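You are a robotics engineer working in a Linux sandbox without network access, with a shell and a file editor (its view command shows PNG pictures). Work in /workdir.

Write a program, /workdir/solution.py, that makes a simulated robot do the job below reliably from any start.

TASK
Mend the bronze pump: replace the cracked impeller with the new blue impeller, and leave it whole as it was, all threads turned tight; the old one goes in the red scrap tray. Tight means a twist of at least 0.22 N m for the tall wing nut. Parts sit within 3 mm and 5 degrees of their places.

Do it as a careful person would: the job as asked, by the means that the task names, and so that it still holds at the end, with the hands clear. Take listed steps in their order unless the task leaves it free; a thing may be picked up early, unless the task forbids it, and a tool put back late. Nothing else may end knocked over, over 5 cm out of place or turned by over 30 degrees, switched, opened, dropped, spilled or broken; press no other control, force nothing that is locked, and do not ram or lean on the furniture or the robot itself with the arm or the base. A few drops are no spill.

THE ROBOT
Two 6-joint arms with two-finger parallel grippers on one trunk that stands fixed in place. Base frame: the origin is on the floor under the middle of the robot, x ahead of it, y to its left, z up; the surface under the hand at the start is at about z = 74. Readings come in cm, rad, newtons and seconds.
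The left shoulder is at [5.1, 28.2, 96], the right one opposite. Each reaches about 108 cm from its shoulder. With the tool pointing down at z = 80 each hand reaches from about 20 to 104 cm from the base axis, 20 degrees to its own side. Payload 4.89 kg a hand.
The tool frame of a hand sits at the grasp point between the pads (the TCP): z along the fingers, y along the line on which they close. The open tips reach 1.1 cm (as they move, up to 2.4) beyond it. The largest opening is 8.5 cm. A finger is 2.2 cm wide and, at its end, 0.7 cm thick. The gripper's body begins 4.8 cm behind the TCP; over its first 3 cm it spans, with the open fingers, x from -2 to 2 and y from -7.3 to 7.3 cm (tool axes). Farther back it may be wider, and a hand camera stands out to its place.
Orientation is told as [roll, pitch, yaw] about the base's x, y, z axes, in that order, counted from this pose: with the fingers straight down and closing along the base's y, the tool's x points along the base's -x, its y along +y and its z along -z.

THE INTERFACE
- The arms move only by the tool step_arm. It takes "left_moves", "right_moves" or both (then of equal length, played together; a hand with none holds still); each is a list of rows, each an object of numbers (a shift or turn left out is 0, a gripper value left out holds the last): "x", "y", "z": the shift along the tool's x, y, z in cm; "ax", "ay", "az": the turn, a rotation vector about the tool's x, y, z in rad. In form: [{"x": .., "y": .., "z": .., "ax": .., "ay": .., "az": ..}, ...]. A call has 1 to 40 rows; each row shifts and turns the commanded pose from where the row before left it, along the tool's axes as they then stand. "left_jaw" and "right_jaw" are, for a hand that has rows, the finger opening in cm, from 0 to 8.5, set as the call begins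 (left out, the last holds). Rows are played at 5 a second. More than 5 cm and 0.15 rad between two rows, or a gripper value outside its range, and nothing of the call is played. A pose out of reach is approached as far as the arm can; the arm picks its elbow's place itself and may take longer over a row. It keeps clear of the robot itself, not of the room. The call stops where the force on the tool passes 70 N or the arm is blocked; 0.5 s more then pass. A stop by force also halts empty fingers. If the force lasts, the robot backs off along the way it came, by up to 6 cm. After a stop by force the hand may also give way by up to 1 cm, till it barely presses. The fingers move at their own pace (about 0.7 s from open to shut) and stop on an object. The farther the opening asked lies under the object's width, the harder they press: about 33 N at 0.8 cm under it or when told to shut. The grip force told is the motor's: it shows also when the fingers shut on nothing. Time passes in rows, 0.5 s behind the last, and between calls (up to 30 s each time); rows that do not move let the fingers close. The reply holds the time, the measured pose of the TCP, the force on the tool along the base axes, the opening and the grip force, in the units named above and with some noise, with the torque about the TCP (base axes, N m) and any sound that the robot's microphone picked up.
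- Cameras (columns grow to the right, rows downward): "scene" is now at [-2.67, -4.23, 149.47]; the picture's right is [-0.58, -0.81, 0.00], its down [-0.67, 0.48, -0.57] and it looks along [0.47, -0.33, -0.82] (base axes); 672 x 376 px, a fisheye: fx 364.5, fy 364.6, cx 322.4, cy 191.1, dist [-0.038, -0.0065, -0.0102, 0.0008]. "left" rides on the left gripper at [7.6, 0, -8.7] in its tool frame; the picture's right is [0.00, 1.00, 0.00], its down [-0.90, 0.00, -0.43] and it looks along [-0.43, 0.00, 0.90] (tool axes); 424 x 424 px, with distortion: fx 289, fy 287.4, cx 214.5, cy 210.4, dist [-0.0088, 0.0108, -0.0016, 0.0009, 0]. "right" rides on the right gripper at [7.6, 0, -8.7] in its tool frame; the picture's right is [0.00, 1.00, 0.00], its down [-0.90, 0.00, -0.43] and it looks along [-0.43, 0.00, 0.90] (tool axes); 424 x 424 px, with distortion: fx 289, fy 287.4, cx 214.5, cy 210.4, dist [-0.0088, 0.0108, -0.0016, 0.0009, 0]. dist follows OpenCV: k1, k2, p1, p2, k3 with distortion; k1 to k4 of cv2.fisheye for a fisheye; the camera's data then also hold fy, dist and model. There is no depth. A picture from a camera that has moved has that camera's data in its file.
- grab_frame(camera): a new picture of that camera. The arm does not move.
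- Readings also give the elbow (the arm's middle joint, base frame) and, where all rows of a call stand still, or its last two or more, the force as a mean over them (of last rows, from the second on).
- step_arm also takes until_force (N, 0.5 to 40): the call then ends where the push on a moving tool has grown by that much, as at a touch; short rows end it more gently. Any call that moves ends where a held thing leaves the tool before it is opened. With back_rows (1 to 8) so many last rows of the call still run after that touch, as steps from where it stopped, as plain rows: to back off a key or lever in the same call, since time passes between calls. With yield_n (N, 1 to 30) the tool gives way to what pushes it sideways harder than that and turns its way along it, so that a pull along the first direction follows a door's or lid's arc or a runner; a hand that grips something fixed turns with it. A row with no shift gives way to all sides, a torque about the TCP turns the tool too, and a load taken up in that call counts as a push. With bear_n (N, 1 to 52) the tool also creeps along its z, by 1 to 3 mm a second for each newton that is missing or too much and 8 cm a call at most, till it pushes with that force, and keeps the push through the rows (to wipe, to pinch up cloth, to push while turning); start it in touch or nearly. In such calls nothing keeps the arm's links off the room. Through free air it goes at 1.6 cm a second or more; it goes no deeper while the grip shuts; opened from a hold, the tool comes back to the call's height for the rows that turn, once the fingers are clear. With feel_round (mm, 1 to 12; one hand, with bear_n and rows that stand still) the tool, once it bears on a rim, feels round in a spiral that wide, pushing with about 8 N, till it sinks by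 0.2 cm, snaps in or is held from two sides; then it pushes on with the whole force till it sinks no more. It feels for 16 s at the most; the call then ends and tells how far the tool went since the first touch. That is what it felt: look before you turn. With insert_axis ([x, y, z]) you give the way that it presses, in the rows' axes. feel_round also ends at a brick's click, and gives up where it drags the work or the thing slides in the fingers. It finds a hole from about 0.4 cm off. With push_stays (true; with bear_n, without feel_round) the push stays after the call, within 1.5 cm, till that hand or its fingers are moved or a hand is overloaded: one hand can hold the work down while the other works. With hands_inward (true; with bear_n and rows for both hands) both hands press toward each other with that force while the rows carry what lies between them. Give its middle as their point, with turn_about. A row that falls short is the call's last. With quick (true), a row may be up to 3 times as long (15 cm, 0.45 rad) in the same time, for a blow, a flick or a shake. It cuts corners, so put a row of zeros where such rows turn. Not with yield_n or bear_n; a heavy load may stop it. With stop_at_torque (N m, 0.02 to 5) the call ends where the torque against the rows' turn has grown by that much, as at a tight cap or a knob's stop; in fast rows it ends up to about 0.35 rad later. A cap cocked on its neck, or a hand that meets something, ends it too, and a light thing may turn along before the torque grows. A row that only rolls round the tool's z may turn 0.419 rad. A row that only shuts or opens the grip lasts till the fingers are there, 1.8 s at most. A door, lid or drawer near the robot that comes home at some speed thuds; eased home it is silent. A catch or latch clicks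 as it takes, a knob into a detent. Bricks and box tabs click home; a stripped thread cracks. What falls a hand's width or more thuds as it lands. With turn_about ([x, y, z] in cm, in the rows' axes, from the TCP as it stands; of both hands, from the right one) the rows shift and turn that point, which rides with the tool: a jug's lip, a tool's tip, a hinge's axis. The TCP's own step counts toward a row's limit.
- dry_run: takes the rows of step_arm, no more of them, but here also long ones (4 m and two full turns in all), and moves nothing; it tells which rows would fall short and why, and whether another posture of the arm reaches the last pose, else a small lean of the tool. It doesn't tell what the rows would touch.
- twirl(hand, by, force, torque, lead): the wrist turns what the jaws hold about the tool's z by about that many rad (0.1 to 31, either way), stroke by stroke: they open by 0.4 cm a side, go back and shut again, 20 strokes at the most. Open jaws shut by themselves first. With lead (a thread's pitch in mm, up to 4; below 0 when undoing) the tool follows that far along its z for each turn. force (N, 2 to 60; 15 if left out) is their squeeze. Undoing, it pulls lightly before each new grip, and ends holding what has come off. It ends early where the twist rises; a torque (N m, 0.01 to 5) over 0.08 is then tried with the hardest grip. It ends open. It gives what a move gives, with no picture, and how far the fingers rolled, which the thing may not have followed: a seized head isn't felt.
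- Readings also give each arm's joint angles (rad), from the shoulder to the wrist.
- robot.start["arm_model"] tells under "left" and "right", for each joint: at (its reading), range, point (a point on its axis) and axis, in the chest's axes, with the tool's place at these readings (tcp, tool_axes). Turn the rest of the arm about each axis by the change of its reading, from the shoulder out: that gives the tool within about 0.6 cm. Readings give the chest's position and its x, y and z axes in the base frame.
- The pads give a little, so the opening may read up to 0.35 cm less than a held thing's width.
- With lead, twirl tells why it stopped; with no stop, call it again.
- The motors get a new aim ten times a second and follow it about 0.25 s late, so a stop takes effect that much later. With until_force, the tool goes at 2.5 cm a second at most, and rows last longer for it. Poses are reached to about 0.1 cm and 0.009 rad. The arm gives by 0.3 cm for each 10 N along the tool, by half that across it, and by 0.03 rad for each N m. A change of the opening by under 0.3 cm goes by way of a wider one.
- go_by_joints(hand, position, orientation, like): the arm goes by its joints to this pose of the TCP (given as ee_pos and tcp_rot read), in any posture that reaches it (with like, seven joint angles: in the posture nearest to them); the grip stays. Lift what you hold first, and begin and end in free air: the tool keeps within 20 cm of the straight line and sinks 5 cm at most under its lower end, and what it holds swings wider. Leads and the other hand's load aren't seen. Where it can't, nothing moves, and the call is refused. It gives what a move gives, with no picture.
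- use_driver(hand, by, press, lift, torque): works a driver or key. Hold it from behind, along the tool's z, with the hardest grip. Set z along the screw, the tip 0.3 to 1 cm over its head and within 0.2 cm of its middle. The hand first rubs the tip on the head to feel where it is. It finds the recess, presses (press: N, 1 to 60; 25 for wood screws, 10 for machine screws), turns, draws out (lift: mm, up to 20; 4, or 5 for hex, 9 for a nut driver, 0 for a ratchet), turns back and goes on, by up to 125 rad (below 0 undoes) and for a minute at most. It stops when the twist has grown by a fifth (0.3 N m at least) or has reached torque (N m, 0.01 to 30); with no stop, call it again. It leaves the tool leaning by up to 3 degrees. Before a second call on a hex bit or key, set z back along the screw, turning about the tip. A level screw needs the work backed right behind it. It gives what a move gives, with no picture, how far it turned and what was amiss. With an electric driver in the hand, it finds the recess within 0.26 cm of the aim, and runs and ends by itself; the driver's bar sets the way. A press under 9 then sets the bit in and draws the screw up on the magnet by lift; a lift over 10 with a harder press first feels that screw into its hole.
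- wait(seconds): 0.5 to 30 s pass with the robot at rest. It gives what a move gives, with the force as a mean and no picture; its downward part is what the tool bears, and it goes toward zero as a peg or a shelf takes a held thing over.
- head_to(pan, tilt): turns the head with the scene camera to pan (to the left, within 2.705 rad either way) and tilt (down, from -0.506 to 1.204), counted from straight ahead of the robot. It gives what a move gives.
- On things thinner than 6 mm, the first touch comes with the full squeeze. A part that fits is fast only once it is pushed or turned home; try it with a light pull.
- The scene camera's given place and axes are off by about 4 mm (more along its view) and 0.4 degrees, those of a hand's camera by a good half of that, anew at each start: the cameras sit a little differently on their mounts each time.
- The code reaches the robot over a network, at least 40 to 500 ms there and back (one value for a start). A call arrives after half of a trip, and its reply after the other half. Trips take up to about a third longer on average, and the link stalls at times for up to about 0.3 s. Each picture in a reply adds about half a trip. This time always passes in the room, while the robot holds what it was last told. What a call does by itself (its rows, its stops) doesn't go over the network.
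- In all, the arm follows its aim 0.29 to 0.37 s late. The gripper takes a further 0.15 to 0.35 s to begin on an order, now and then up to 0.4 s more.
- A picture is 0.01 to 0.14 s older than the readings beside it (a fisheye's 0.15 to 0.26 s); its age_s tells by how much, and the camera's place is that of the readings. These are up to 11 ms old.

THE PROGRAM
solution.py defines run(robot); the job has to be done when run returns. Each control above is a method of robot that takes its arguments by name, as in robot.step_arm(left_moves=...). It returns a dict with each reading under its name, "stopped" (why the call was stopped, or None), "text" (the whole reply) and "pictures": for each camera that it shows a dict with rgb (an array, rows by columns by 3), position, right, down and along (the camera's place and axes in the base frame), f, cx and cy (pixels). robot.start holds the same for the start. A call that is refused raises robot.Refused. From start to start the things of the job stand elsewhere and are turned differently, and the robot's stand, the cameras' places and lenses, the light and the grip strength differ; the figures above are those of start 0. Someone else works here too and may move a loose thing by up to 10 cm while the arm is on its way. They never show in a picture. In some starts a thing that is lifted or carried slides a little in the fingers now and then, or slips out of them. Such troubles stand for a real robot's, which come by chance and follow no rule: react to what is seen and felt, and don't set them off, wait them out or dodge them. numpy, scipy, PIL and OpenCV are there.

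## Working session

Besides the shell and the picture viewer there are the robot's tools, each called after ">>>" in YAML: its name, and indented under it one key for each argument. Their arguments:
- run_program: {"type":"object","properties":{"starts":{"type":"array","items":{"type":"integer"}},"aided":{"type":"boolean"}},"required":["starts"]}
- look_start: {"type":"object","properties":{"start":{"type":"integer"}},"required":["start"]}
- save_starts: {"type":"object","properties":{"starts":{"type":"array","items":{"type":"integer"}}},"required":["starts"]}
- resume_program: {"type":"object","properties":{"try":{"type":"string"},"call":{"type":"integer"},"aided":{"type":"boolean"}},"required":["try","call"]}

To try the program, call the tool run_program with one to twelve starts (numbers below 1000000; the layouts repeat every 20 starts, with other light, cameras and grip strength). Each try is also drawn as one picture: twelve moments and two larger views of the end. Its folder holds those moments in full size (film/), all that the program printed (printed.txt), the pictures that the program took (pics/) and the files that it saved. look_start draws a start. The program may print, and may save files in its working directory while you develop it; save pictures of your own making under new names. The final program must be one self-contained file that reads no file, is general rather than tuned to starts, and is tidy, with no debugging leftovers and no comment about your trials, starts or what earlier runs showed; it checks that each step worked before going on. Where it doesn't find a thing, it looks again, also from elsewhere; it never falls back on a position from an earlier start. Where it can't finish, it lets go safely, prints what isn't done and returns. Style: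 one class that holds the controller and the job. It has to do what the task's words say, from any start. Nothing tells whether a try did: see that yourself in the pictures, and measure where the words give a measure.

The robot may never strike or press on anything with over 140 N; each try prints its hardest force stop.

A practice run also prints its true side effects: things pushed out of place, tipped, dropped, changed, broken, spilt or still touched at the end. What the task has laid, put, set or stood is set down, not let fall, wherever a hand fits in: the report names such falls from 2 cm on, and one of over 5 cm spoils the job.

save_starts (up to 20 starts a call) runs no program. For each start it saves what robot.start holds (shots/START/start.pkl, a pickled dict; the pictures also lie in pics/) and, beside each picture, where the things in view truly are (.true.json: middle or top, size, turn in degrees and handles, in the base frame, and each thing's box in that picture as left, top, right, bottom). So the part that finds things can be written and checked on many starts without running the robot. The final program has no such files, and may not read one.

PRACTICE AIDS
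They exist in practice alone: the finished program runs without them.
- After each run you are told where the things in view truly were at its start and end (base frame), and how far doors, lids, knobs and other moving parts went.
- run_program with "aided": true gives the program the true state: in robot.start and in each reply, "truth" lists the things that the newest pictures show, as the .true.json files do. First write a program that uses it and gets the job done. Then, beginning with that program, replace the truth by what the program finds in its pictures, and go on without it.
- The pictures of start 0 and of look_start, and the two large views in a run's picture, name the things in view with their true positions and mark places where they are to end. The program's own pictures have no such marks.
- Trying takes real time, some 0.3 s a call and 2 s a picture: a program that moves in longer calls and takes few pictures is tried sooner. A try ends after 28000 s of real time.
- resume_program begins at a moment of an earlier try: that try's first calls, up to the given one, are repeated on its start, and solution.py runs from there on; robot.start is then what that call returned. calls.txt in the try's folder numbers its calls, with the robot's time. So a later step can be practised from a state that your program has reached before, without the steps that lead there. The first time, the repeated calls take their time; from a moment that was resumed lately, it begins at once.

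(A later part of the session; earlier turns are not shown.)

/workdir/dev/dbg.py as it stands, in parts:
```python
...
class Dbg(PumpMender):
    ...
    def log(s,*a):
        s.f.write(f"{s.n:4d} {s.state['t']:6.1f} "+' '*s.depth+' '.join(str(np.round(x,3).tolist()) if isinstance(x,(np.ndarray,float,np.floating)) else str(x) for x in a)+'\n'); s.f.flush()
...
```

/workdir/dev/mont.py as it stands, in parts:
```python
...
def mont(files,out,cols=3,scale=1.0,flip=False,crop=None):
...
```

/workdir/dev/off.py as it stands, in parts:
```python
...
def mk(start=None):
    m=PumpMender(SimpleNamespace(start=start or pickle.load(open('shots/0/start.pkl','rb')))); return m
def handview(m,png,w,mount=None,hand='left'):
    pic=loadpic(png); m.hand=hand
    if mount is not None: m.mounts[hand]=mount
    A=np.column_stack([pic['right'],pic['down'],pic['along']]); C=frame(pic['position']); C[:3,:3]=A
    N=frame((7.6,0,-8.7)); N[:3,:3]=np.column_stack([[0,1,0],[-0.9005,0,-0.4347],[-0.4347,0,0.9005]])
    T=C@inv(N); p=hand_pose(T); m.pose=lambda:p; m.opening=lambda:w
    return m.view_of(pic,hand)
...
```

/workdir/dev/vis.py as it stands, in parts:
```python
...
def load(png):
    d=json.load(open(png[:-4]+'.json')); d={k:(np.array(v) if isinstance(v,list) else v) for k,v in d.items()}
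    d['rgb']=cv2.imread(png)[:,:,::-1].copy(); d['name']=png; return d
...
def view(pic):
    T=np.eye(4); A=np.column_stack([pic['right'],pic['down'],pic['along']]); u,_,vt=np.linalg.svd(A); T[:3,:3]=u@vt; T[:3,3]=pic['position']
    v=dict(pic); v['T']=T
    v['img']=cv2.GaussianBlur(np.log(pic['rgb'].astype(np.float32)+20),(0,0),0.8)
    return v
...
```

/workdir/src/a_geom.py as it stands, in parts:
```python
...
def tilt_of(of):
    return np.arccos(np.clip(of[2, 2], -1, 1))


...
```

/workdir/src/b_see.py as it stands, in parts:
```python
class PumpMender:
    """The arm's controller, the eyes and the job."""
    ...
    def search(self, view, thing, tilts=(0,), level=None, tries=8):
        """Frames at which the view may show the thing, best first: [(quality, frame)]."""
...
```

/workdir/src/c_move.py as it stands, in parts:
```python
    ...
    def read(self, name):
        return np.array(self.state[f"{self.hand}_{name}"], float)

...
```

```bash
cd /workdir && cat src/e_handle.py src/f_job.py src/z_run.py dev/dbg.py dev/lg.sh
```

```text
    # ---------------------------------------------------------------- handling

    def grip_pose(self, part, yaw=0.0):
        """The hand's pose for taking an upright part, with room round the fingers and as near to `yaw` as may be."""
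        at = self.frame_of(part)
        across = yaw_of(at) + PI / 2
        yaws = yaw + np.arange(-6, 7) * PI / 12 if part.grip.round else across + np.arange(-2, 3) * PI
        poses = [np.r_[carry(at, np.array([0, 0, part.grip.height])), 0, 0, option]
                 for option in sorted(yaws, key=lambda option: abs(option - yaw)) if abs(option) < 2.0]
        for pose in poses:
            if part.fitted or self.gap(pose, part.grip.open, but=part) > 0.3:
                return pose
        return max(poses, key=lambda pose: self.gap(pose, part.grip.open, but=part))

    def grasp(self, part, yaw=0.0):
        """Brings the fingers round a located part, makes sure that it is still there, and shuts them."""
        goal = self.grip_pose(part, yaw)
        self.travel(goal + 3 * UP, jaw=part.grip.open)
        self.settle(goal + 3 * UP)
        if self.feel_to(goal, force=4, pace=0.4):
            raise RuntimeError(f"the fingers met something on their way to the {part.name}")
        if not self.track(self.look(), part, spread=0):
            raise RuntimeError(f"the {part.name} is no longer between the fingers")
        self.settle(self.grip_pose(part, goal[YAW]))
        self.set_jaw(part.grip.shut)
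        if abs(self.opening() - part.grip.width) > 0.35:
            raise RuntimeError(f"the fingers missed the {part.name}")

    def take(self, part):
        """Notes that a grasped part now goes with the hand."""
        self.hold = inv(hand_frame(self.pose())) @ self.frame_of(part)
        self.hold[Y, 3] = 0
        self.held, part.fitted = part, False

    def release(self, fitted=False):
        part, at = self.held, self.frame_of(self.held)
        self.held, part.fitted = None, fitted
        self.believe(part, frame(at[:3, 3], (0, 0, yaw_of(at))))
        self.set_jaw(part.grip.open)
        self.move(self.pose() + 4 * UP)

    def check_hold(self, view):
        """Looks whether the held part has slid in the fingers, and notes how it sits now."""
        part, believed = self.held, self.frame_of(self.held)
        at = self.refine([view], part, believed, FREE, (6, 4, 2, 2))
        change = inv(believed) @ at
        slid = norm(carry(change, part.shape.corners) - part.shape.corners, axis=1).max() > 0.15
        if slid:
            self.believe(part, at)
        return slid

    def carrying_pose(self, at, yaw=0.0):
        """The hand's pose that puts the held part at a frame, or at one that is alike, with the yaw nearest to `yaw`."""
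        turns = np.arange(0, 2 * PI - 0.01, self.held.period)
        poses = [hand_pose(at @ frame(turn=(0, 0, turn)) @ inv(self.hold)) for turn in turns]
        return min(poses, key=lambda pose: abs(pose[YAW] - yaw))

    def level_frame(self, x, y, z):
        """An upright frame for the held part, turned so that the hand's yaw is zero."""
        return frame((x, y, z), (0, 0, yaw_of(hand_frame(np.zeros(6)) @ self.hold)))

    def free_spot(self):
        """The nearest bare patch of table for the held part, on the robot's side of the pump."""
        part, line = self.held, np.arange(-26.0, 26.1)
        spots = np.stack(np.meshgrid(line[line < 3], line), -1).reshape(-1, 2) + self.pump.frame[:2, 3]
        spots = spots[self.stretch(spots) < REACH - 6]
        for other in self.things:
            if other is not part and not other.fitted and other.frame is not None:
                outline = faces_of(carry(other.frame, other.shape.corners)[:, :2])
                spots = spots[distance_to([outline], spots) > part.shape.radius + 3]
        busy = (np.abs(self.edge_field(self.overview, 1))[1:-1, 1:-1] > 0.5) | np.any(
            list(self.overview.colours.values()), axis=0)
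        patch = np.vstack([ring(share * (part.shape.radius + 1), self.table) for share in (0.3, 0.65, 1)])
        for spot in spots[np.argsort(norm(spots - self.pose()[:2], axis=1))]:
            where = self.pixels(self.overview, carry(inv(self.overview.frame), patch + [*spot, 0]))
            column, row = np.clip(where.astype(int), 0, self.overview.size - 1).T
            at = self.level_frame(*spot, self.table)
            if busy[row, column].mean() < 0.03 and self.gap(self.carrying_pose(at) + 1.2 * UP, 6.0) > 1.0:
                return at
        raise RuntimeError(f"there is no free place for the {part.name}")

    def lower_onto(self, at):
        """Lowers the held part, from just above a frame, till it stands there."""
        goal = self.carrying_pose(at, self.pose()[YAW])
        if self.pose()[Z] > goal[Z] + 0.9 and self.feel_to(goal + 0.7 * UP, force=4, pace=0.45):
            raise RuntimeError(f"the {self.held.name} met something on its way down")
        if not self.feel_to(goal - 0.6 * UP) or self.pose()[Z] > goal[Z] + 0.6:
            raise RuntimeError(f"the {self.held.name} didn't come to stand where it should")

    def park(self):
        """Sets the held part down on a free patch of the table."""
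        at = self.free_spot()
        self.travel(self.carrying_pose(at) + 1.5 * UP)
        if self.check_hold(self.look()):
            self.move(self.carrying_pose(at) + 1.5 * UP)
        self.lower_onto(at)
        self.release()

    def pick(self, part, yaw=0.0):
        """Finds a part and takes it."""
        self.locate(part)
        if tilt_of(self.frame_of(part)) > 0.3:
            raise RuntimeError(f"the {part.name} has fallen over")
        if part is self.new:
            yaw = wrap(yaw_of(part.frame) - yaw_of(self.pump.frame @ part.seat), part.period)
        self.grasp(part, yaw)
        self.take(part)

    def offer(self, entry):
        """Holds the held part true over its seat, with its foot just above the height `entry` of the pump.

        Gives the hand's pose for the part seated.
        """
        part = self.held
        lift = (entry + 0.8 - part.seat[Z, 3]) * UP
        self.travel(self.carrying_pose(self.pump.frame @ part.seat) + lift)
        for _ in range(4):
            view = self.look()
            slid = self.check_hold(view)
            if not self.track(view, self.pump, spread=0):
                raise RuntimeError("the pump is no longer under the hand")
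            goal = self.carrying_pose(self.pump.frame @ part.seat, self.pose()[YAW])
            far = norm((goal + lift - self.pose())[:3]) > 0.4
            self.settle(goal + lift)
            if not slid and not far:
                return goal
        raise RuntimeError(f"the {part.name} doesn't keep still in the fingers")

    # ---------------------------------------------------------------- threads

    def stroke(self, to, jaw, rise=0.0, first=STILL, last=(), pace=0.39, **options):
        """Sets the jaw, then rolls the hand to the yaw `to` while it rises by so much."""
        turn = to - self.pose()[YAW]
        count = int(abs(turn) / pace) + 1
        rows = [first] + [STILL] * 3 + [np.array([0, 0, -rise, 0, 0, -turn]) / count] * count
        return self.play(rows + list(last), jaw, **options)

    def over_stud(self, nut, yaw, height=None):
        height = nut.grip.height if height is None else height
        return np.r_[carry(self.pump.frame, nut.seat[:3, 3] + [0, 0, height]), 0, 0, yaw]

    def spin(self, nut, to, **options):
        """One stroke on a nut's wing tips, along its thread."""
        start = self.pose()[YAW]
        centring = self.rows_to(self.over_stud(nut, start))[0]
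        stopped = self.stroke(to, nut.grip.shut, THREAD_PITCH * (to - start) / (2 * PI), centring, **options)
        turned = self.pose()[YAW] - start
        nut.seat = nudged(nut.seat, [0, 0, THREAD_PITCH * turned / (2 * PI), 0, 0, turned])
        if not stopped and abs(self.opening() - nut.grip.width) > 0.4:
            raise RuntimeError(f"the fingers lost the wings of the {nut.name}")
        return stopped

    def on_thread(self):
        """Tries the nut in the fingers with a light pull."""
        for _ in range(2):
            self.play([-0.18 * UP] + [STILL] * 3)
            if self.read("mean force")[Z] < -2.5:
                return True
        return False

    def wrench(self, nut, turn, torque):
        """Takes a located nut by the flats of its wings and turns it till the twist reaches `torque`, or by `turn`.

        Gives the twist that was felt.
        """
        yaw = -np.sign(turn) * 0.5 + wrap(yaw_of(self.frame_of(nut)) + np.sign(turn) * 0.5, PI)
        goal = self.over_stud(nut, yaw, 4.2)
        self.travel(goal + 2.2 * UP, jaw=2.2)
        self.settle(goal + 2.2 * UP)
        if self.feel_to(goal, force=4, pace=0.4):
            raise RuntimeError(f"the fingers met something on their way to the {nut.name}")
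        self.settle(goal)
        self.set_jaw(0)
        before = self.read("moment")[Z]
        stopped = self.stroke(yaw + turn, 0, pace=0.05, stop_at_torque=torque)
        twist = abs(self.read("moment")[Z] - before)
        nut.seat = nudged(nut.seat, [0, 0, 0, 0, 0, self.pose()[YAW] - yaw])
        self.set_jaw(2.2)
        self.move(self.pose() + 3 * UP)
        return stopped, twist

    def unscrew(self, nut):
        self.locate(nut)
        self.grasp(nut, yaw=-0.4)
        for _ in range(20):
            if self.spin(nut, SWING):
                raise RuntimeError(f"the {nut.name} doesn't turn")
            if not self.on_thread():
                self.take(nut)
                self.hold[:3, 3] = 0, 0, nut.grip.height
                if self.feel_to(self.over_stud(nut, SWING, nut.grip.height + STUD_TOP + 0.6 - nut.seat[Z, 3]), 5, 0.3):
                    self.held, nut.fitted = None, True
                else:
                    return
            self.stroke(-SWING, nut.grip.open)
        raise RuntimeError(f"the {nut.name} doesn't come off")

    def start_thread(self, nut):
        """Sets a nut on its stud and turns it till the thread holds it."""
        self.pick(nut)
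        nut.seat = frame((*nut.seat[:2, 3], NUT_SEAT))
        seated = self.offer(STUD_TOP)
        if not self.feel_to(seated):
            raise RuntimeError(f"the {nut.name} missed its stud")
        for _ in range(3):
            self.stroke(SWING, None, bear_n=4)
            self.stroke(-SWING, None, pace=0.25, bear_n=4)
            at = self.frame_of(nut)
            if self.on_thread():
                self.held, nut.fitted = None, True
                seat = inv(self.pump.frame) @ at
                nut.seat = frame((*nut.seat[:2, 3], seat[Z, 3]), (0, 0, yaw_of(seat)))
                return
        raise RuntimeError(f"the {nut.name} doesn't take the thread")

    # ---------------------------------------------------------------- the job

    def survey(self):
        for thing in (self.pump, self.tray, self.new):
            if thing.frame is None and not self.spot(thing):
                raise RuntimeError(f"the {thing.name} is nowhere to be seen")
        self.use(self.hand_for(*(thing.frame[:3, 3] for thing in (self.pump, self.tray, self.new))))
        self.calibrate()

    def take_off(self, part):
        if part.fitted and part is not self.cover:
            self.unscrew(part)
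        else:
            self.pick(part)
            if self.feel_to(self.pose() + 2.2 * UP, force=15, pace=0.45):
                raise RuntimeError(f"the {part.name} is stuck")
        self.park()

    def scrap(self):
        self.locate(self.tray)
        self.pick(self.old)
        self.new.seat = frame((0, 0, IMPELLER_SEAT), (0, 0, yaw_of(self.old.seat)))
        if self.feel_to(self.pose() + 3.6 * UP, force=25, pace=0.45):
            raise RuntimeError("the old impeller is stuck")
        self.travel(self.carrying_pose(self.level_frame(*self.tray.frame[:2, 3], self.table + 4.2)))
        view = self.look()
        self.check_hold(view)
        if not self.track(view, self.tray):
            raise RuntimeError("the scrap tray is no longer under the hand")
        at = self.level_frame(*self.tray.frame[:2, 3], self.table + TRAY_FLOOR)
        self.move(self.carrying_pose(at) + 3.8 * UP)
        self.lower_onto(at)
        self.release()

    def seat(self, part, entry):
        self.pick(part)
        part.seat = frame((0, 0, IMPELLER_SEAT if part is self.new else COVER_SEAT), (0, 0, yaw_of(part.seat)))
        seated = self.offer(entry)
        self.feel_to(seated - 0.4 * UP, force=5, pace=0.2)
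        for _ in range(4):
            if self.pose()[Z] < seated[Z] + 0.12:
                return self.release(fitted=True)
            wiggle = np.array([0, 0, 0, 0, 0, 0.05])
            self.play([wiggle, -wiggle, -wiggle, wiggle] * 3, bear_n=12)
        raise RuntimeError(f"the {part.name} doesn't go home")

    def screw_on(self, nut):
        if nut.fitted:
            self.locate(nut)
            self.grasp(nut, yaw=0.4)
        else:
            self.start_thread(nut)
            self.stroke(SWING, nut.grip.open)
        for _ in range(20):
            stopped = self.spin(nut, -SWING, stop_at_torque=0.1)
            if stopped:
                self.set_jaw(nut.grip.open)
                return self.move(self.pose() + 4 * UP)
            self.stroke(SWING, nut.grip.open)
        raise RuntimeError(f"the {nut.name} doesn't run down")

    def tighten(self, nut):
        for _ in range(4):
            self.locate(nut)
            stopped, twist = self.wrench(nut, -1.2, TIGHTEN_TO)
            if stopped:
                return
        raise RuntimeError(f"the {nut.name} doesn't get tight")

    def recover(self):
        """Gets the hand free and empty after a setback."""
        if self.held:
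            self.feel_to(self.pose() + 3 * UP, force=25, pace=0.45)
            self.park()
        elif self.hand:
            self.set_jaw(min(8.5, self.opening() + 1.3))
            self.move(self.pose() + 5 * UP)

    def run(self):
        steps = [("find the pump, the tray and the new impeller", self.survey)]
        steps += [(f"take off the {part.name}", partial(self.take_off, part)) for part in self.nuts + [self.cover]]
        steps += [("put the old impeller in the scrap tray", self.scrap),
                  ("fit the new impeller", partial(self.seat, self.new, SHAFT_TOP)),
                  ("put the cover back", partial(self.seat, self.cover, STUD_TOP))]
        steps += [(f"screw on the {nut.name}", partial(self.screw_on, nut)) for nut in self.nuts]
        steps += [(f"tighten the {nut.name}", partial(self.tighten, nut)) for nut in self.nuts]
        for index, (name, step) in enumerate(steps):
            if not self.attempt(name, step):
                print("Not done:", "; ".join(name for name, _ in steps[index:]))
                break
        else:
            print("The pump is mended.")
        self.withdraw()

    def attempt(self, name, step, tries=3):
        for again in range(tries):
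            try:
                if again:
                    self.recover()
                step()
                return True
            except (RuntimeError, self.robot.Refused) as setback:
                print(f"While trying to {name}: {setback}")
        return False


def run(robot):
    PumpMender(robot).run()


import time, traceback, pickle, sys
NAMES={'pump':'bronze pump body','scrap tray':'red scrap tray','cover':'brass cover','new impeller':'blue impeller','old impeller':'cracked impeller','first wing nut':'tall wing nut','second wing nut':'tall wing nut'}
class Dbg(PumpMender):
    def __init__(s,robot):
        s.f=open('log.txt','w'); s.truth=[]; s.n=0; s.pic=0; s.depth=0; s.snap={}
        outer=s
        class R:
            start=robot.start; Refused=robot.Refused
            def __getattr__(self,k):
                def f(**a):
                    r=getattr(robot,k)(**a); outer.n+=1
                    if k=='grab_frame': outer.truth=r.get('truth',[]); outer.pic=outer.n
                    return r
                return f
        super().__init__(R())
    def log(s,*a):
        s.f.write(f"{s.n:4d} {s.state['t']:6.1f} "+' '*s.depth+' '.join(str(np.round(x,3).tolist()) if isinstance(x,(np.ndarray,float,np.floating)) else str(x) for x in a)+'\n'); s.f.flush()
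    def play(s,rows,jaw=None,**o):
        try: return super().play(rows,jaw,**o)
        finally:
            snd=[l for l in s.state['text'].split('\n') if 'sound' in l.lower() or 'heard' in l.lower()]
            s.log('play',len(rows),jaw,o or '',s.pose(),'F',s.read('force'),'Mz',s.read('moment')[2],'w',s.opening(),'g',s.read('grasp_force'),s.state['stopped'] or '',*snd)
    def err(s,thing,at):
        c=[t for t in s.truth if (t['name']==NAMES[thing.name] or (thing is s.old and 'impeller' in t['name'] and 'blue' not in t['name'])) and 'centre' in t]
        if not c or at is None: return ''
        mid=carry(at,np.array([0,0,{'pump':4.05,'scrap tray':1.6,'cover':.9}.get(thing.name,1.8 if 'imp' in thing.name else 1.45)]))
        t=min(c,key=lambda t:norm(mid-t['centre']))
        return f"err {np.round(mid-t['centre'],2).tolist()} yaw {np.degrees(wrap(yaw_of(at)-np.radians(t['yaw']),thing.period)):.1f} tilt {np.degrees(tilt_of(at)):.1f}/{t['tilt']} true {t['centre']} {t['yaw']}"
    def quality(s,view,thing,at,enough=0.35):
        q=super().quality(view,thing,at,enough); s.log('  q',thing.name,round(float(q),2),at[:3,3],'pic',s.pic,s.err(thing,at)); return q
    def check_hold(s,view):
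        b=s.frame_of(s.held); at=s.refine([view],s.held,b,FREE,(6,4,2,2)); s.quality(view,s.held,b); s.quality(view,s.held,at)
        d=inv(view.tool)@at@inv(b)@view.tool; T=inv(view.tool)
        s.log('  hold shift',(T@at)[:3,3]-(T@b)[:3,3],'deg',np.degrees(Rotation.from_matrix(d[:3,:3]).as_rotvec()))
        return super().check_hold(view)
    def calibrate(s):
        super().calibrate(); m=s.mounts[s.hand]; s.log('mount',s.hand,m[:3,3],np.degrees(Rotation.from_matrix(m[:3,:3]).as_rotvec()),'table',s.table)
    def dump(s):
        s.snap[s.n]=pickle.loads(pickle.dumps(dict(table=s.table,hand=s.hand,mounts=s.mounts,things=[(t.frame,t.seat,t.fitted) for t in s.things])))
        pickle.dump(s.snap,open('snap.pkl','wb'))
    def attempt(s,name,step,*a,**k):
        s.log('=====',name); s.dump()
        def st():
            try: return step()
            except RuntimeError as e: s.log('!!!!!',e); s.dump(); raise
        return super().attempt(name,st,*a,**k)
for _n in ('locate','inspect','grasp','park','offer','unscrew','start_thread','wrench','recover','on_thread','release','spot'):
    def _w(n):
        def f(s,*a,**k):
            s.log('>',n,*[getattr(x,'name','') for x in a]); s.depth+=1
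            try: r=getattr(PumpMender,n)(s,*a,**k)
            finally: s.depth-=1
            if r is not None and n!='offer': s.log('<',n,r)
            return r
        return f
    setattr(Dbg,_n,_w(_n))
def run(robot):
    d=Dbg(robot)
    try: d.run()
    except Exception: d.log(traceback.format_exc()); print(traceback.format_exc()[-600:])
    print('t',d.state['t'],'calls',d.n,'cpu',round(time.process_time()))
#!/bin/sh
# lg.sh dir from to
awk -v a=$2 -v b=$3 '$1>=a && $1<=b' runs/$1/log.txt | grep -v -e '> on_thread' -e '> inspect' -e '< inspect True' | sed -e 's/, /,/g' -e 's/  */ /g' -e 's/ g [-0-9.]*//' -e "s/'until_force'/uf/" -e 's/ true .*//' -e 's/ None//' | cut -c1-${4:-190}
```

```bash
cd /workdir && ls runs/ && ls runs/013_start0 && grep -n -e '=====' -e '!!!!!' runs/013_start0/log.txt | cut -c1-150 && cat dev/base.py && head -5 runs/013_start0/calls.txt
```

```text
002_start0
003_start0
004_start0
005_start0
006_start0
007_start0
008_start0
009_start0
010_start0
011_start1
011_start10
011_start11
011_start12
011_start2
011_start3
011_start4
011_start5
011_start6
011_start7
011_start8
011_start9
012_start2
013_start0
013_start1
013_start4
calls.txt
film
film.png
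log.txt
pics
printed.txt
snap.pkl
solution.py
1:   0    0.0 ===== find the pump, the tray and the new impeller
52:  15   43.4 ===== take off the first wing nut
151:  77  223.2 ===== take off the second wing nut
257: 146  415.7 ===== take off the cover
283: 162  447.7 ===== put the old impeller in the scrap tray
316: 182  491.8 ===== fit the new impeller
352: 205  533.9 ===== put the cover back
378: 221  566.7 ===== screw on the first wing nut
438: 248  628.9 !!!!! the first wing nut slipped out of the fingers
458: 260  652.9 !!!!! the hand didn't get to [61.7  8.7 86.8  0.   0.  -0. ]: it fell short
import numpy as np, cv2
from scipy.spatial.transform import Rotation as Rot
R0 = np.diag([-1., 1., -1.])
def rot(rpy): return Rot.from_euler('xyz', rpy).as_matrix() @ R0
class B:
    def __init__(s, robot):
        s.r = robot; s.last = robot.start; s.h = 'left'
    def pose(s, h=None):
        h = h or s.h
        return np.array(s.last[h+'_ee_pos'], float), rot(s.last[h+'_tcp_rot'])
    def call(s, name, **k):
        rep = getattr(s.r, name)(**k)
        if s.h+'_ee_pos' in rep: s.last = rep
        return rep
    def brief(s, tag=''):
        l=s.last; h=s.h
        print(tag, 't',l['t'],'p',l[h+'_ee_pos'],'r',l[h+'_tcp_rot'],'F',l[h+'_force'],'M',l[h+'_moment'],'w',l[h+'_grip_width'],'g',l[h+'_grasp_force'],'stop',l['stopped'])
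    def go(s, p, rpy=(0,0,0), jaw=None, step=3.0, turn=0.14, still=0, **k):
        p0, Ra = s.pose(); Rb = rot(rpy); p = np.array(p, float)
        rv = Rot.from_matrix(Ra.T @ Rb).as_rotvec()
        n = int(max(1, np.ceil(np.linalg.norm(p-p0)/step), np.ceil(np.linalg.norm(rv)/turn)))
        rows = []; R = Ra
        for i in range(n):
            d = R.T @ (p-p0)/n
            rows.append(dict(x=d[0], y=d[1], z=d[2], ax=rv[0]/n, ay=rv[1]/n, az=rv[2]/n))
            R = R @ Rot.from_rotvec(rv/n).as_matrix()
        rows = [{a: float(b) for a, b in r.items()} for r in rows] + [{'x':0.0}]*still
        while rows:
            kk = dict(k); kk[s.h+'_moves'] = rows[:40]; rows = rows[40:]
            if jaw is not None: kk[s.h+'_jaw'] = jaw
            rep = s.call('step_arm', **kk)
            if rep['stopped']: break
        return rep
    def jaw(s, w, n=3):
        return s.call('step_arm', **{s.h+'_moves':[{'x':0.0}]*n, s.h+'_jaw':w})
    def look(s, cam=None):
        return s.r.grab_frame(camera=cam or s.h)
    def truth(s, rep=None, names=('nut','cover','impeller','pump')):
        rep = rep or s.look()
        for o in rep.get('truth',[]):
            if any(n in o['name'] for n in names): print('     T',o['name'],o['centre'],o['size'],'yaw',o['yaw'],'tilt',o['tilt'],o['foot_top_z'])
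    def extra(s, rep):
        print('   ', [l for l in rep['text'].split('\n') if not l.startswith(('left','right','chest','head','t:'))])
    def rows(s, rows, jaw=None, **k):
        k[s.h+'_moves']=[{a:float(v) for a,v in r.items()} or {'x':0.0} for r in rows]
        if jaw is not None: k[s.h+'_jaw']=jaw
        return s.call('step_arm', **k)
    def yaw_to(s, y, jaw=None):
        d = y - s.last[s.h+'_tcp_rot'][2]
        n = max(1,int(np.ceil(abs(d)/0.41)))
        return s.rows([{'az':-d/n}]*n, jaw)
1 0.4 s grab_frame
2 8.0 s step_arm
3 9.5 s step_arm
4 14.1 s step_arm
5 14.5 s grab_frame
```

```bash
cd /workdir && ls runs/013_start0/pics | head -30; ls runs/013_start0/pics | wc -l; cat dev/off.py; cat dev/mont.py
```

```text
000_left.json
000_left.png
000_right.json
000_right.png
000_scene.json
000_scene.png
001_scene.json
001_scene.png
007_right.json
007_right.png
009_right.json
009_right.png
013_right.json
013_right.png
016_right.json
016_right.png
019_right.json
019_right.png
022_right.json
022_right.png
024_right.json
024_right.png
029_right.json
029_right.png
099_right.json
099_right.png
107_right.json
107_right.png
113_right.json
113_right.png
84
import sys,json,pickle,time,glob,os
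sys.path.insert(0,'dev')
from mont import mont
src=''.join(open(f).read() for f in sorted(glob.glob('src/[a-y]_*.py')))
exec(compile(src,'sol','exec'))
def loadpic(png):
    d=json.load(open(png[:-4]+'.json')); d['rgb']=cv2.imread(png)[:,:,::-1].copy(); return d
def mk(start=None):
    m=PumpMender(SimpleNamespace(start=start or pickle.load(open('shots/0/start.pkl','rb')))); return m
def handview(m,png,w,mount=None,hand='left'):
    pic=loadpic(png); m.hand=hand
    if mount is not None: m.mounts[hand]=mount
    A=np.column_stack([pic['right'],pic['down'],pic['along']]); C=frame(pic['position']); C[:3,:3]=A
    N=frame((7.6,0,-8.7)); N[:3,:3]=np.column_stack([[0,1,0],[-0.9005,0,-0.4347],[-0.4347,0,0.9005]])
    T=C@inv(N); p=hand_pose(T); m.pose=lambda:p; m.opening=lambda:w
    return m.view_of(pic,hand)
def draw(m,v,items,sc=3,crop=None):
    im=cv2.resize(np.asarray(v.lens['rgb'])[:,:,::-1],None,fx=sc,fy=sc,interpolation=cv2.INTER_CUBIC); al=[]
    for th,T in items:
        P,D,_=m.edges_seen(v,th,T); uv,_=m.edge_pixels(v,T,P,D); al.append(uv)
        for u in uv: cv2.circle(im,tuple(np.round(((u+.5)*sc-.5)*16).astype(int)),14,(255,0,255),-1,cv2.LINE_AA,4)
    if crop:
        c=np.clip(np.vstack(al).mean(0),crop,v.size-crop).astype(int); im=im[(c[1]-crop)*sc:(c[1]+crop)*sc,(c[0]-crop)*sc:(c[0]+crop)*sc]
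    return im
import sys,cv2,numpy as np
def mont(files,out,cols=3,scale=1.0,flip=False,crop=None):
    ims=[]
    for f in files:
        im=cv2.imread(f) if isinstance(f,str) else f
        if crop: im=im[crop[1]:crop[3],crop[0]:crop[2]]
        if flip: im=im[::-1,::-1]
        im=cv2.resize(im,None,fx=scale,fy=scale,interpolation=cv2.INTER_CUBIC)
        if isinstance(f,str): cv2.putText(im,f.split('/')[-1],(3,14),0,0.45,(0,255,0),1)
        ims.append(im)
    h=max(i.shape[0] for i in ims); w=max(i.shape[1] for i in ims)
    ims=[cv2.copyMakeBorder(i,0,h-i.shape[0],0,w-i.shape[1],0) for i in ims]
    while len(ims)%cols: ims.append(np.zeros_like(ims[0]))
    cv2.imwrite(out,np.vstack([np.hstack(ims[i:i+cols]) for i in range(0,len(ims),cols)]))
if __name__=='__main__':
    mont(sys.argv[5:],sys.argv[1],int(sys.argv[2]),float(sys.argv[3]),sys.argv[4]=='f')
```

```bash
cd /workdir && dev/lg.sh 013_start0 221 250 230
```

```text
 221 566.7 play 3 [61.81,4.12,87.04,0.004,0.0,0.0] F [0.8,-0.4,-0.2] Mz 0.01 w 4.64 
 221 566.7 ===== screw on the first wing nut
 221 566.7 > start_thread first wing nut
 221 566.7 > locate first wing nut
 222 569.5 play 8 4.8 [61.42,17.04,82.7,0.0,0.002,0.0] F [0.1,-0.2,1.1] Mz 0.05 w 4.8 
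 223 569.5 q first wing nut 0.28 [61.345,17.038,73.804] pic 223 err [-0.06,-0.06,-0.15] yaw -7.3 tilt 0.0/0
 223 569.5 < inspect False
 224 573.2 play 8 8.5 [56.27,17.02,94.43,-0.004,-0.005,-0.002] F [-0.5,0.7,0.0] Mz 0.02 w 8.5 
 225 573.2 q first wing nut 0.42 [50.365,-0.847,74.017] pic 225 err [-0.04,-0.05,0.07] yaw 1.5 tilt 0.0/0
 225 573.2 q first wing nut 0.0 [90.215,27.704,74.017] pic 225 err [28.81,10.6,0.07] yaw -89.0 tilt 0.0/0
 225 573.2 q first wing nut 0.0 [99.066,34.895,74.017] pic 225 err [37.67,17.8,0.07] yaw -89.0 tilt 0.0/0
 225 573.2 q first wing nut 0.19 [59.706,17.4,74.96] pic 225 err [-0.3,0.07,-0.77] yaw -8.5 tilt 103.1/0
 225 573.2 q first wing nut 0.12 [86.189,21.316,74.96] pic 225 err [24.89,5.62,-0.77] yaw 87.0 tilt 103.1/0
 225 573.2 q first wing nut 0.0 [96.853,21.065,74.017] pic 225 err [35.45,3.97,0.07] yaw -89.0 tilt 0.0/0
 225 573.2 q first wing nut 0.0 [99.066,27.704,74.017] pic 225 err [37.67,10.6,0.07] yaw -89.0 tilt 0.0/0
 225 573.2 q first wing nut 0.0 [97.406,-16.552,74.017] pic 225 err [36.01,-33.65,0.07] yaw -89.0 tilt 0.0/0
 226 580.8 play 13 4.8 [50.14,-0.86,82.86,0.0,0.005,0.0] F [0.1,-0.3,-0.5] Mz 0.03 w 4.8 
 227 580.8 q first wing nut 0.27 [50.355,-0.754,74.017] pic 227 err [-0.05,0.05,0.07] yaw 2.7 tilt 0.0/0
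 227 580.8 < inspect False
 228 587.2 play 21 8.5 [60.14,11.83,94.26,0.002,-0.003,1.306] F [0.4,-0.7,0.9] Mz -0.01 w 8.5 
 229 587.2 q first wing nut 0.27 [61.373,17.088,74.017] pic 229 err [-0.03,-0.01,0.07] yaw -1.1 tilt 0.0/0
 229 587.2 q first wing nut 0.0 [50.938,58.129,74.017] pic 229 err [-10.46,41.03,0.07] yaw -89.0 tilt 0.0/0
 229 587.2 q first wing nut 0.02 [69.688,4.909,74.96] pic 229 err [7.02,-12.82,-0.77] yaw 27.5 tilt 103.1/0
 229 587.2 q first wing nut 0.0 [82.47,49.831,74.017] pic 229 err [21.07,32.73,0.07] yaw -89.0 tilt 0.0/0
 229 587.2 q first wing nut 0.0 [39.321,60.342,74.017] pic 229 err [-22.08,43.24,0.07] yaw -89.0 tilt 0.0/0
 229 587.2 q first wing nut 0.18 [72.823,-3.296,74.96] pic 229 err [12.69,-19.77,-0.77] yaw 27.5 tilt 103.1/0
 229 587.2 q first wing nut 0.0 [60.895,55.363,74.017] pic 229 err [-0.5,38.26,0.07] yaw -89.0 tilt 0.0/0
 229 587.2 q first wing nut 0.35 [78.699,28.761,74.017] pic 229 err [17.3,11.66,0.07] yaw -82.6 tilt 0.0/0
 230 596.9 play 21 4.8 [69.06,19.43,82.97,-0.002,0.0,0.0] F [-0.6,-0.2,0.2] Mz -0.01 w 4.8 
 231 596.9 q first wing nut 0.0 [78.699,28.761,74.017] pic 231 err [17.3,11.66,0.07] yaw 7.4 tilt 0.0/0
 231 596.9 < inspect False
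 232 599.6 play 4 4.8 [61.04,17.09,82.93,0.0,-0.005,0.0] F [-0.3,0.5,-0.2] Mz 0.01 w 4.8 
 233 599.6 q first wing nut 0.42 [61.438,17.13,74.017] pic 233 err [0.04,0.03,0.07] yaw -0.2 tilt 0.0/0
 233 599.6 > grasp first wing nut 
 234 602.4 play 3 4.8 [61.51,17.16,80.84,0.002,0.002,-0.023] F [-1.1,-0.4,0.7] Mz 0.02 w 4.8 
 235 603.9 play 2 [61.5,17.18,80.98,0.002,0.002,-0.023] F [0.5,0.2,-0.1] Mz 0.0 w 4.8 
 236 605.4 play 2 [61.38,17.15,80.91,-0.004,-0.005,-0.023] F [-0.3,0.1,-0.4] Mz -0.01 w 4.8 
 237 608.4 play 9 {uf: 4} [61.47,17.09,77.9,0.002,0.002,-0.023] F [0.6,0.6,0.1] Mz -0.03 w 4.8 
 238 608.4 q first wing nut 0.52 [61.469,17.134,74.017] pic 238 err [0.07,0.03,0.07] yaw -0.0 tilt 0.0/0
 239 610.7 play 2 [61.48,17.09,77.91,0.002,0.002,-0.014] F [-0.2,0.5,0.1] Mz -0.02 w 4.8 
 240 612.2 play 2 [61.42,17.15,78.01,0.002,0.002,-0.014] F [-0.8,0.7,-0.5] Mz -0.01 w 4.8 
 241 614.8 play 4 2.7 [61.44,17.14,78.0,-0.003,-0.005,-0.014] F [-0.1,0.8,0.0] Mz -0.01 w 3.54 
 241 614.8 > offer 
 242 617.8 play 9 [61.7,8.77,86.93,-0.005,-0.002,0.002] F [0.0,0.0,0.0] Mz -0.02 w 3.54 
 243 617.8 q first wing nut 0.34 [61.717,8.75,82.947] pic 243 err [0.02,-0.05,0.2] yaw -0.1 tilt 0.2/0
 243 617.8 q first wing nut 0.53 [61.738,8.809,82.733] pic 243 err [0.05,0.04,-0.02] yaw -0.5 tilt 1.3/0
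 243 617.8 hold shift [-0.021,0.06,0.213] deg [1.033,0.496,0.451]
 243 617.8 q pump 0.83 [61.684,4.15,74.017] pic 243 err [-0.02,0.05,0.07] yaw -0.0 tilt 0.0/0
 244 620.3 play 2 [61.66,8.63,87.06,0.016,-0.016,0.01] F [0.3,0.2,0.5] Mz 0.01 w 3.54 
 245 621.8 play 2 [61.61,8.55,87.11,0.016,-0.016,0.01] F [0.7,-0.7,0.1] Mz 0.02 w 3.54 
 246 621.8 q first wing nut 0.52 [61.705,8.678,82.916] pic 246 err [0.1,0.08,-0.03] yaw -1.1 tilt 0.1/1
 246 621.8 q first wing nut 0.53 [61.721,8.711,82.883] pic 246 err [0.11,0.09,-0.07] yaw -0.6 tilt 0.9/1
 246 621.8 hold shift [-0.016,0.032,0.034] deg [-0.801,-0.225,-0.477]
 246 621.8 q pump 0.82 [61.661,4.131,74.017] pic 246 err [-0.04,0.03,0.07] yaw -0.0 tilt 0.0/0
 247 626.2 play 16 {uf: 3.0} [61.68,8.63,85.84,0.016,-0.009,0.01] F [-0.4,0.2,1.1] Mz 0.02 w 3.54 stopped in row 13 (right hand): the force on the tool changed by as much as was asked; the commanded pose now lies on the row's line
 248 628.9 play 9 {'bear_n': 4} [61.66,8.58,85.59,0.003,-0.014,0.831] F [1.3,0.1,-0.9] Mz 0.03 w 2.48 stopped in row 9 (right hand): the held thing left the tool; the commanded pose is now the measured one
 248 628.9 !!!!! the first wing nut slipped out of the fingers
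 248 628.9 > recover
 249 631.2 play 4 3.78 [61.67,8.59,85.61,0.002,-0.014,0.811] F [0.3,0.0,-0.3] Mz 0.02 w 3.75 
 250 633.0 play 3 [61.59,8.56,90.63,0.002,-0.014,0.811] F [-0.1,-0.2,-0.6] Mz 0.02 w 3.75 
 250 633.0 > start_thread first wing nut
 250 633.0 > locate first wing nut
```

```bash
cd /workdir && cat > dev/pic.py <<'E'
import sys,glob,os
def picmap(run):
    calls=[int(l.split()[0]) for l in open(f'runs/{run}/calls.txt') if 'grab_frame' in l]
    files=[f for f in sorted(glob.glob(f'runs/{run}/pics/*.png'),key=lambda f:int(os.path.basename(f).split('_')[0])) if not os.path.basename(f).startswith('000_')]
    return dict(zip(calls,files)),len(calls),len(files)
if __name__=='__main__':
    sys.path.insert(0,'dev'); from mont import mont
    m,a,b=picmap(sys.argv[1]); print(a,b)
    mont([m[int(c)] for c in sys.argv[4:]],'pics/m1.png',int(sys.argv[2]),float(sys.argv[3]))
E
python3 dev/pic.py 013_start0 3 1 223 227 229 233 238 243
```

```text
39 39
```

View /workdir/pics/m1.png

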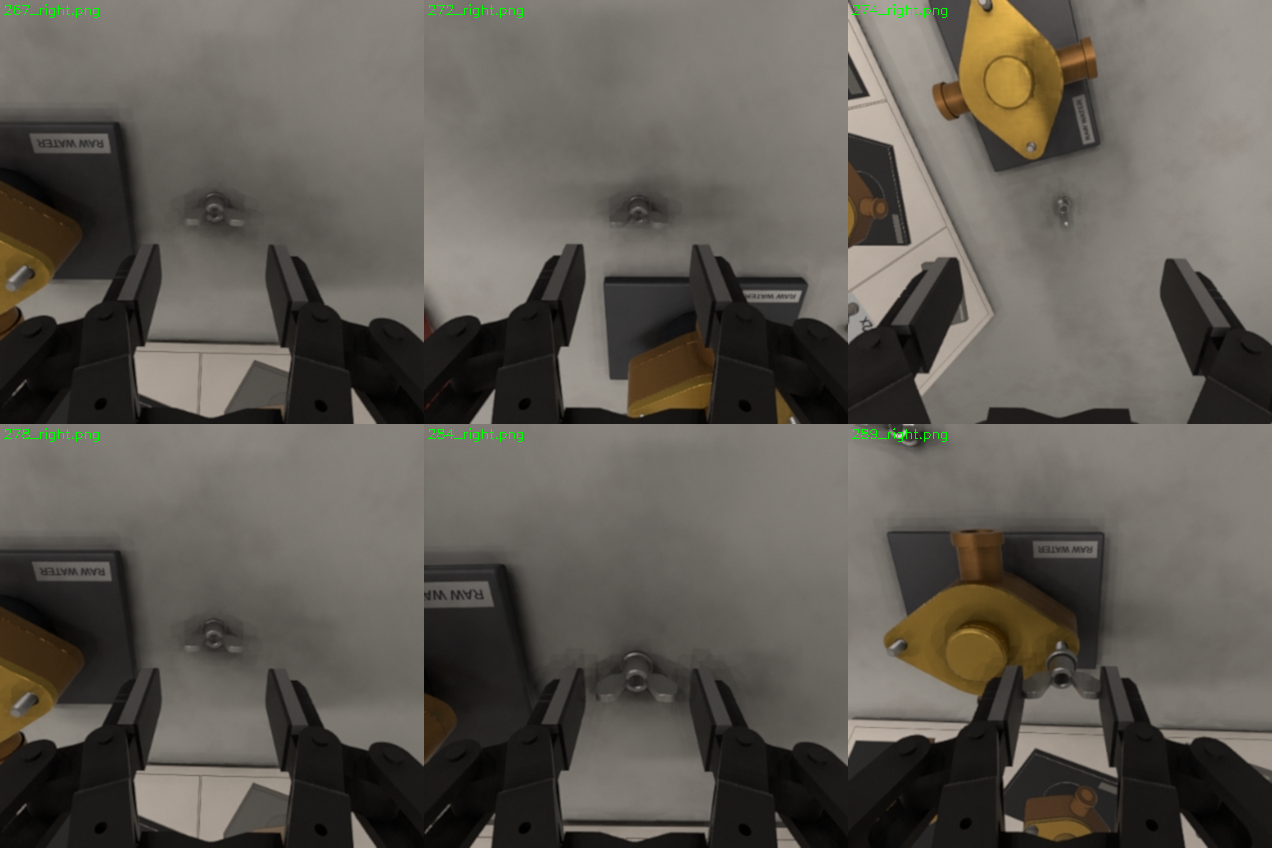

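```bash
cd /workdir && cat >> dev/off.py <<'E'
from pic import picmap
import re
def at_call(run,call):
    snap=pickle.load(open(f'runs/{run}/snap.pkl','rb')); k=max(k for k in snap if k<=call); s=snap[k]
    if not s['mounts']: s=snap[min(k for k in snap if snap[k]['mounts'])]
    m=mk(); m.table=s['table']; m.mounts=dict(s['mounts'])
    for t,(f,se,fi) in zip(m.things,s['things']): t.frame,t.seat,t.fitted=f,se,fi
    w=8.5
    for l in open(f'runs/{run}/log.txt'):
        p=l.split()
        if p and p[0].isdigit() and int(p[0])<=call and ' play ' in l: w=float(re.search(r' w ([-\d.]+)',l).group(1))
    png=picmap(run)[0][call]
    return m,handview(m,png,w,None,png.split('_')[-1][:-4])
E
cat > dev/t4.py <<'E'
exec(open('dev/off.py').read())
def field(floor):
    def edge_field(view, blur):
        if blur not in view.fields:
            image = cv2.GaussianBlur(view.log, (0, 0), 0.3 * blur) if blur > 2 else view.log
            across, down = (cv2.Sobel(image, cv2.CV_32F, *order, scale=1 / 8) for order in ((1, 0), (0, 1)))
            xx, yy, xy = (across * across).sum(2), (down * down).sum(2), (across * down).sum(2)
            view.med=np.sqrt(np.median(xx+yy))
            f = np.dstack([yy - xx, -2 * xy]) / (xx + yy + floor ** 2)[..., None]
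            f = cv2.GaussianBlur(f, (0, 0), 0.45 * blur) if blur > 1 else f
            view.fields[blur] = np.pad(f[..., 0] + 1j * f[..., 1], 1)
        return view.fields[blur]
    return staticmethod(edge_field)
for run in ('013_start0','013_start1'):
    calls=[int(l.split()[0]) for l in open(f'runs/{run}/log.txt') if ' q first wing' in l]
    for c in sorted(set(c for c in calls if c>200))[:7]:
        for fl in (0.03,0.015,0.008):
            PumpMender.edge_field=field(fl)
            m,v=at_call(run,c); tr=[n.frame for n in m.nuts]
            for n in m.nuts: n.frame=None; n.fitted=False
            r=m.search(v,m.nuts[0],(0,1.8))
            print(run,c,fl,'med %.4f'%v.med,' '.join('%s%.2f'%('T' if min(norm(a[:2,3]-t[:2,3]) for t in tr if t is not None)<0.5 and tilt_of(a)<.2 else 'f',q) for q,a in r if q>0.1))
E
python3 dev/t4.py
```

```text
013_start0 223 0.03 med 0.0081 f0.29 T0.27
013_start0 223 0.015 med 0.0081 T0.29
013_start0 223 0.008 med 0.0081 
013_start0 225 0.03 med 0.0074 T0.45 f0.19
013_start0 225 0.015 med 0.0074 T0.45
013_start0 225 0.008 med 0.0074 T0.45 f0.31 f0.16
013_start0 227 0.03 med 0.0065 T0.25
013_start0 227 0.015 med 0.0065 T0.27 f0.25
013_start0 227 0.008 med 0.0065 
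013_start0 229 0.03 med 0.0078 f0.33 T0.27 f0.18
013_start0 229 0.015 med 0.0078 f0.34 f0.26 f0.22
013_start0 229 0.008 med 0.0078 f0.27 f0.12
013_start0 231 0.03 med 0.0085 T0.58 f0.12
013_start0 231 0.015 med 0.0085 T0.60 f0.21 f0.15
013_start0 231 0.008 med 0.0085 T0.60 f0.26 f0.20 f0.13
013_start0 233 0.03 med 0.0080 T0.42 f0.36
013_start0 233 0.015 med 0.0080 T0.43 f0.40 f0.38 f0.18
013_start0 233 0.008 med 0.0080 f0.43
013_start0 238 0.03 med 0.0065 T0.53 f0.27
013_start0 238 0.015 med 0.0065 f0.29
013_start0 238 0.008 med 0.0065 f0.35
013_start1 223 0.03 med 0.0063 T0.54 f0.28
013_start1 223 0.015 med 0.0063 T0.57 f0.33 f0.22
013_start1 223 0.008 med 0.0063 T0.58 f0.23
013_start1 228 0.03 med 0.0060 T0.60 f0.28 f0.27
013_start1 228 0.015 med 0.0060 T0.62 f0.30
013_start1 228 0.008 med 0.0060 f0.31
013_start1 233 0.03 med 0.0083 f0.11
013_start1 233 0.015 med 0.0083 f0.17
013_start1 233 0.008 med 0.0083 f0.21
013_start1 236 0.03 med 0.0084 f0.23 f0.16
013_start1 236 0.015 med 0.0084 f0.17 f0.16
013_start1 236 0.008 med 0.0084 
013_start1 244 0.03 med 0.0080 T0.41 f0.18
013_start1 244 0.015 med 0.0080 T0.42 f0.34 f0.24
013_start1 244 0.008 med 0.0080 T0.42 f0.15
013_start1 248 0.03 med 0.0083 T0.48 f0.34
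013_start1 248 0.015 med 0.0083 T0.49
013_start1 248 0.008 med 0.0083 T0.50
013_start1 253 0.03 med 0.0083 f0.24
013_start1 253 0.015 med 0.0083 f0.22
013_start1 253 0.008 med 0.0083 f0.21
```

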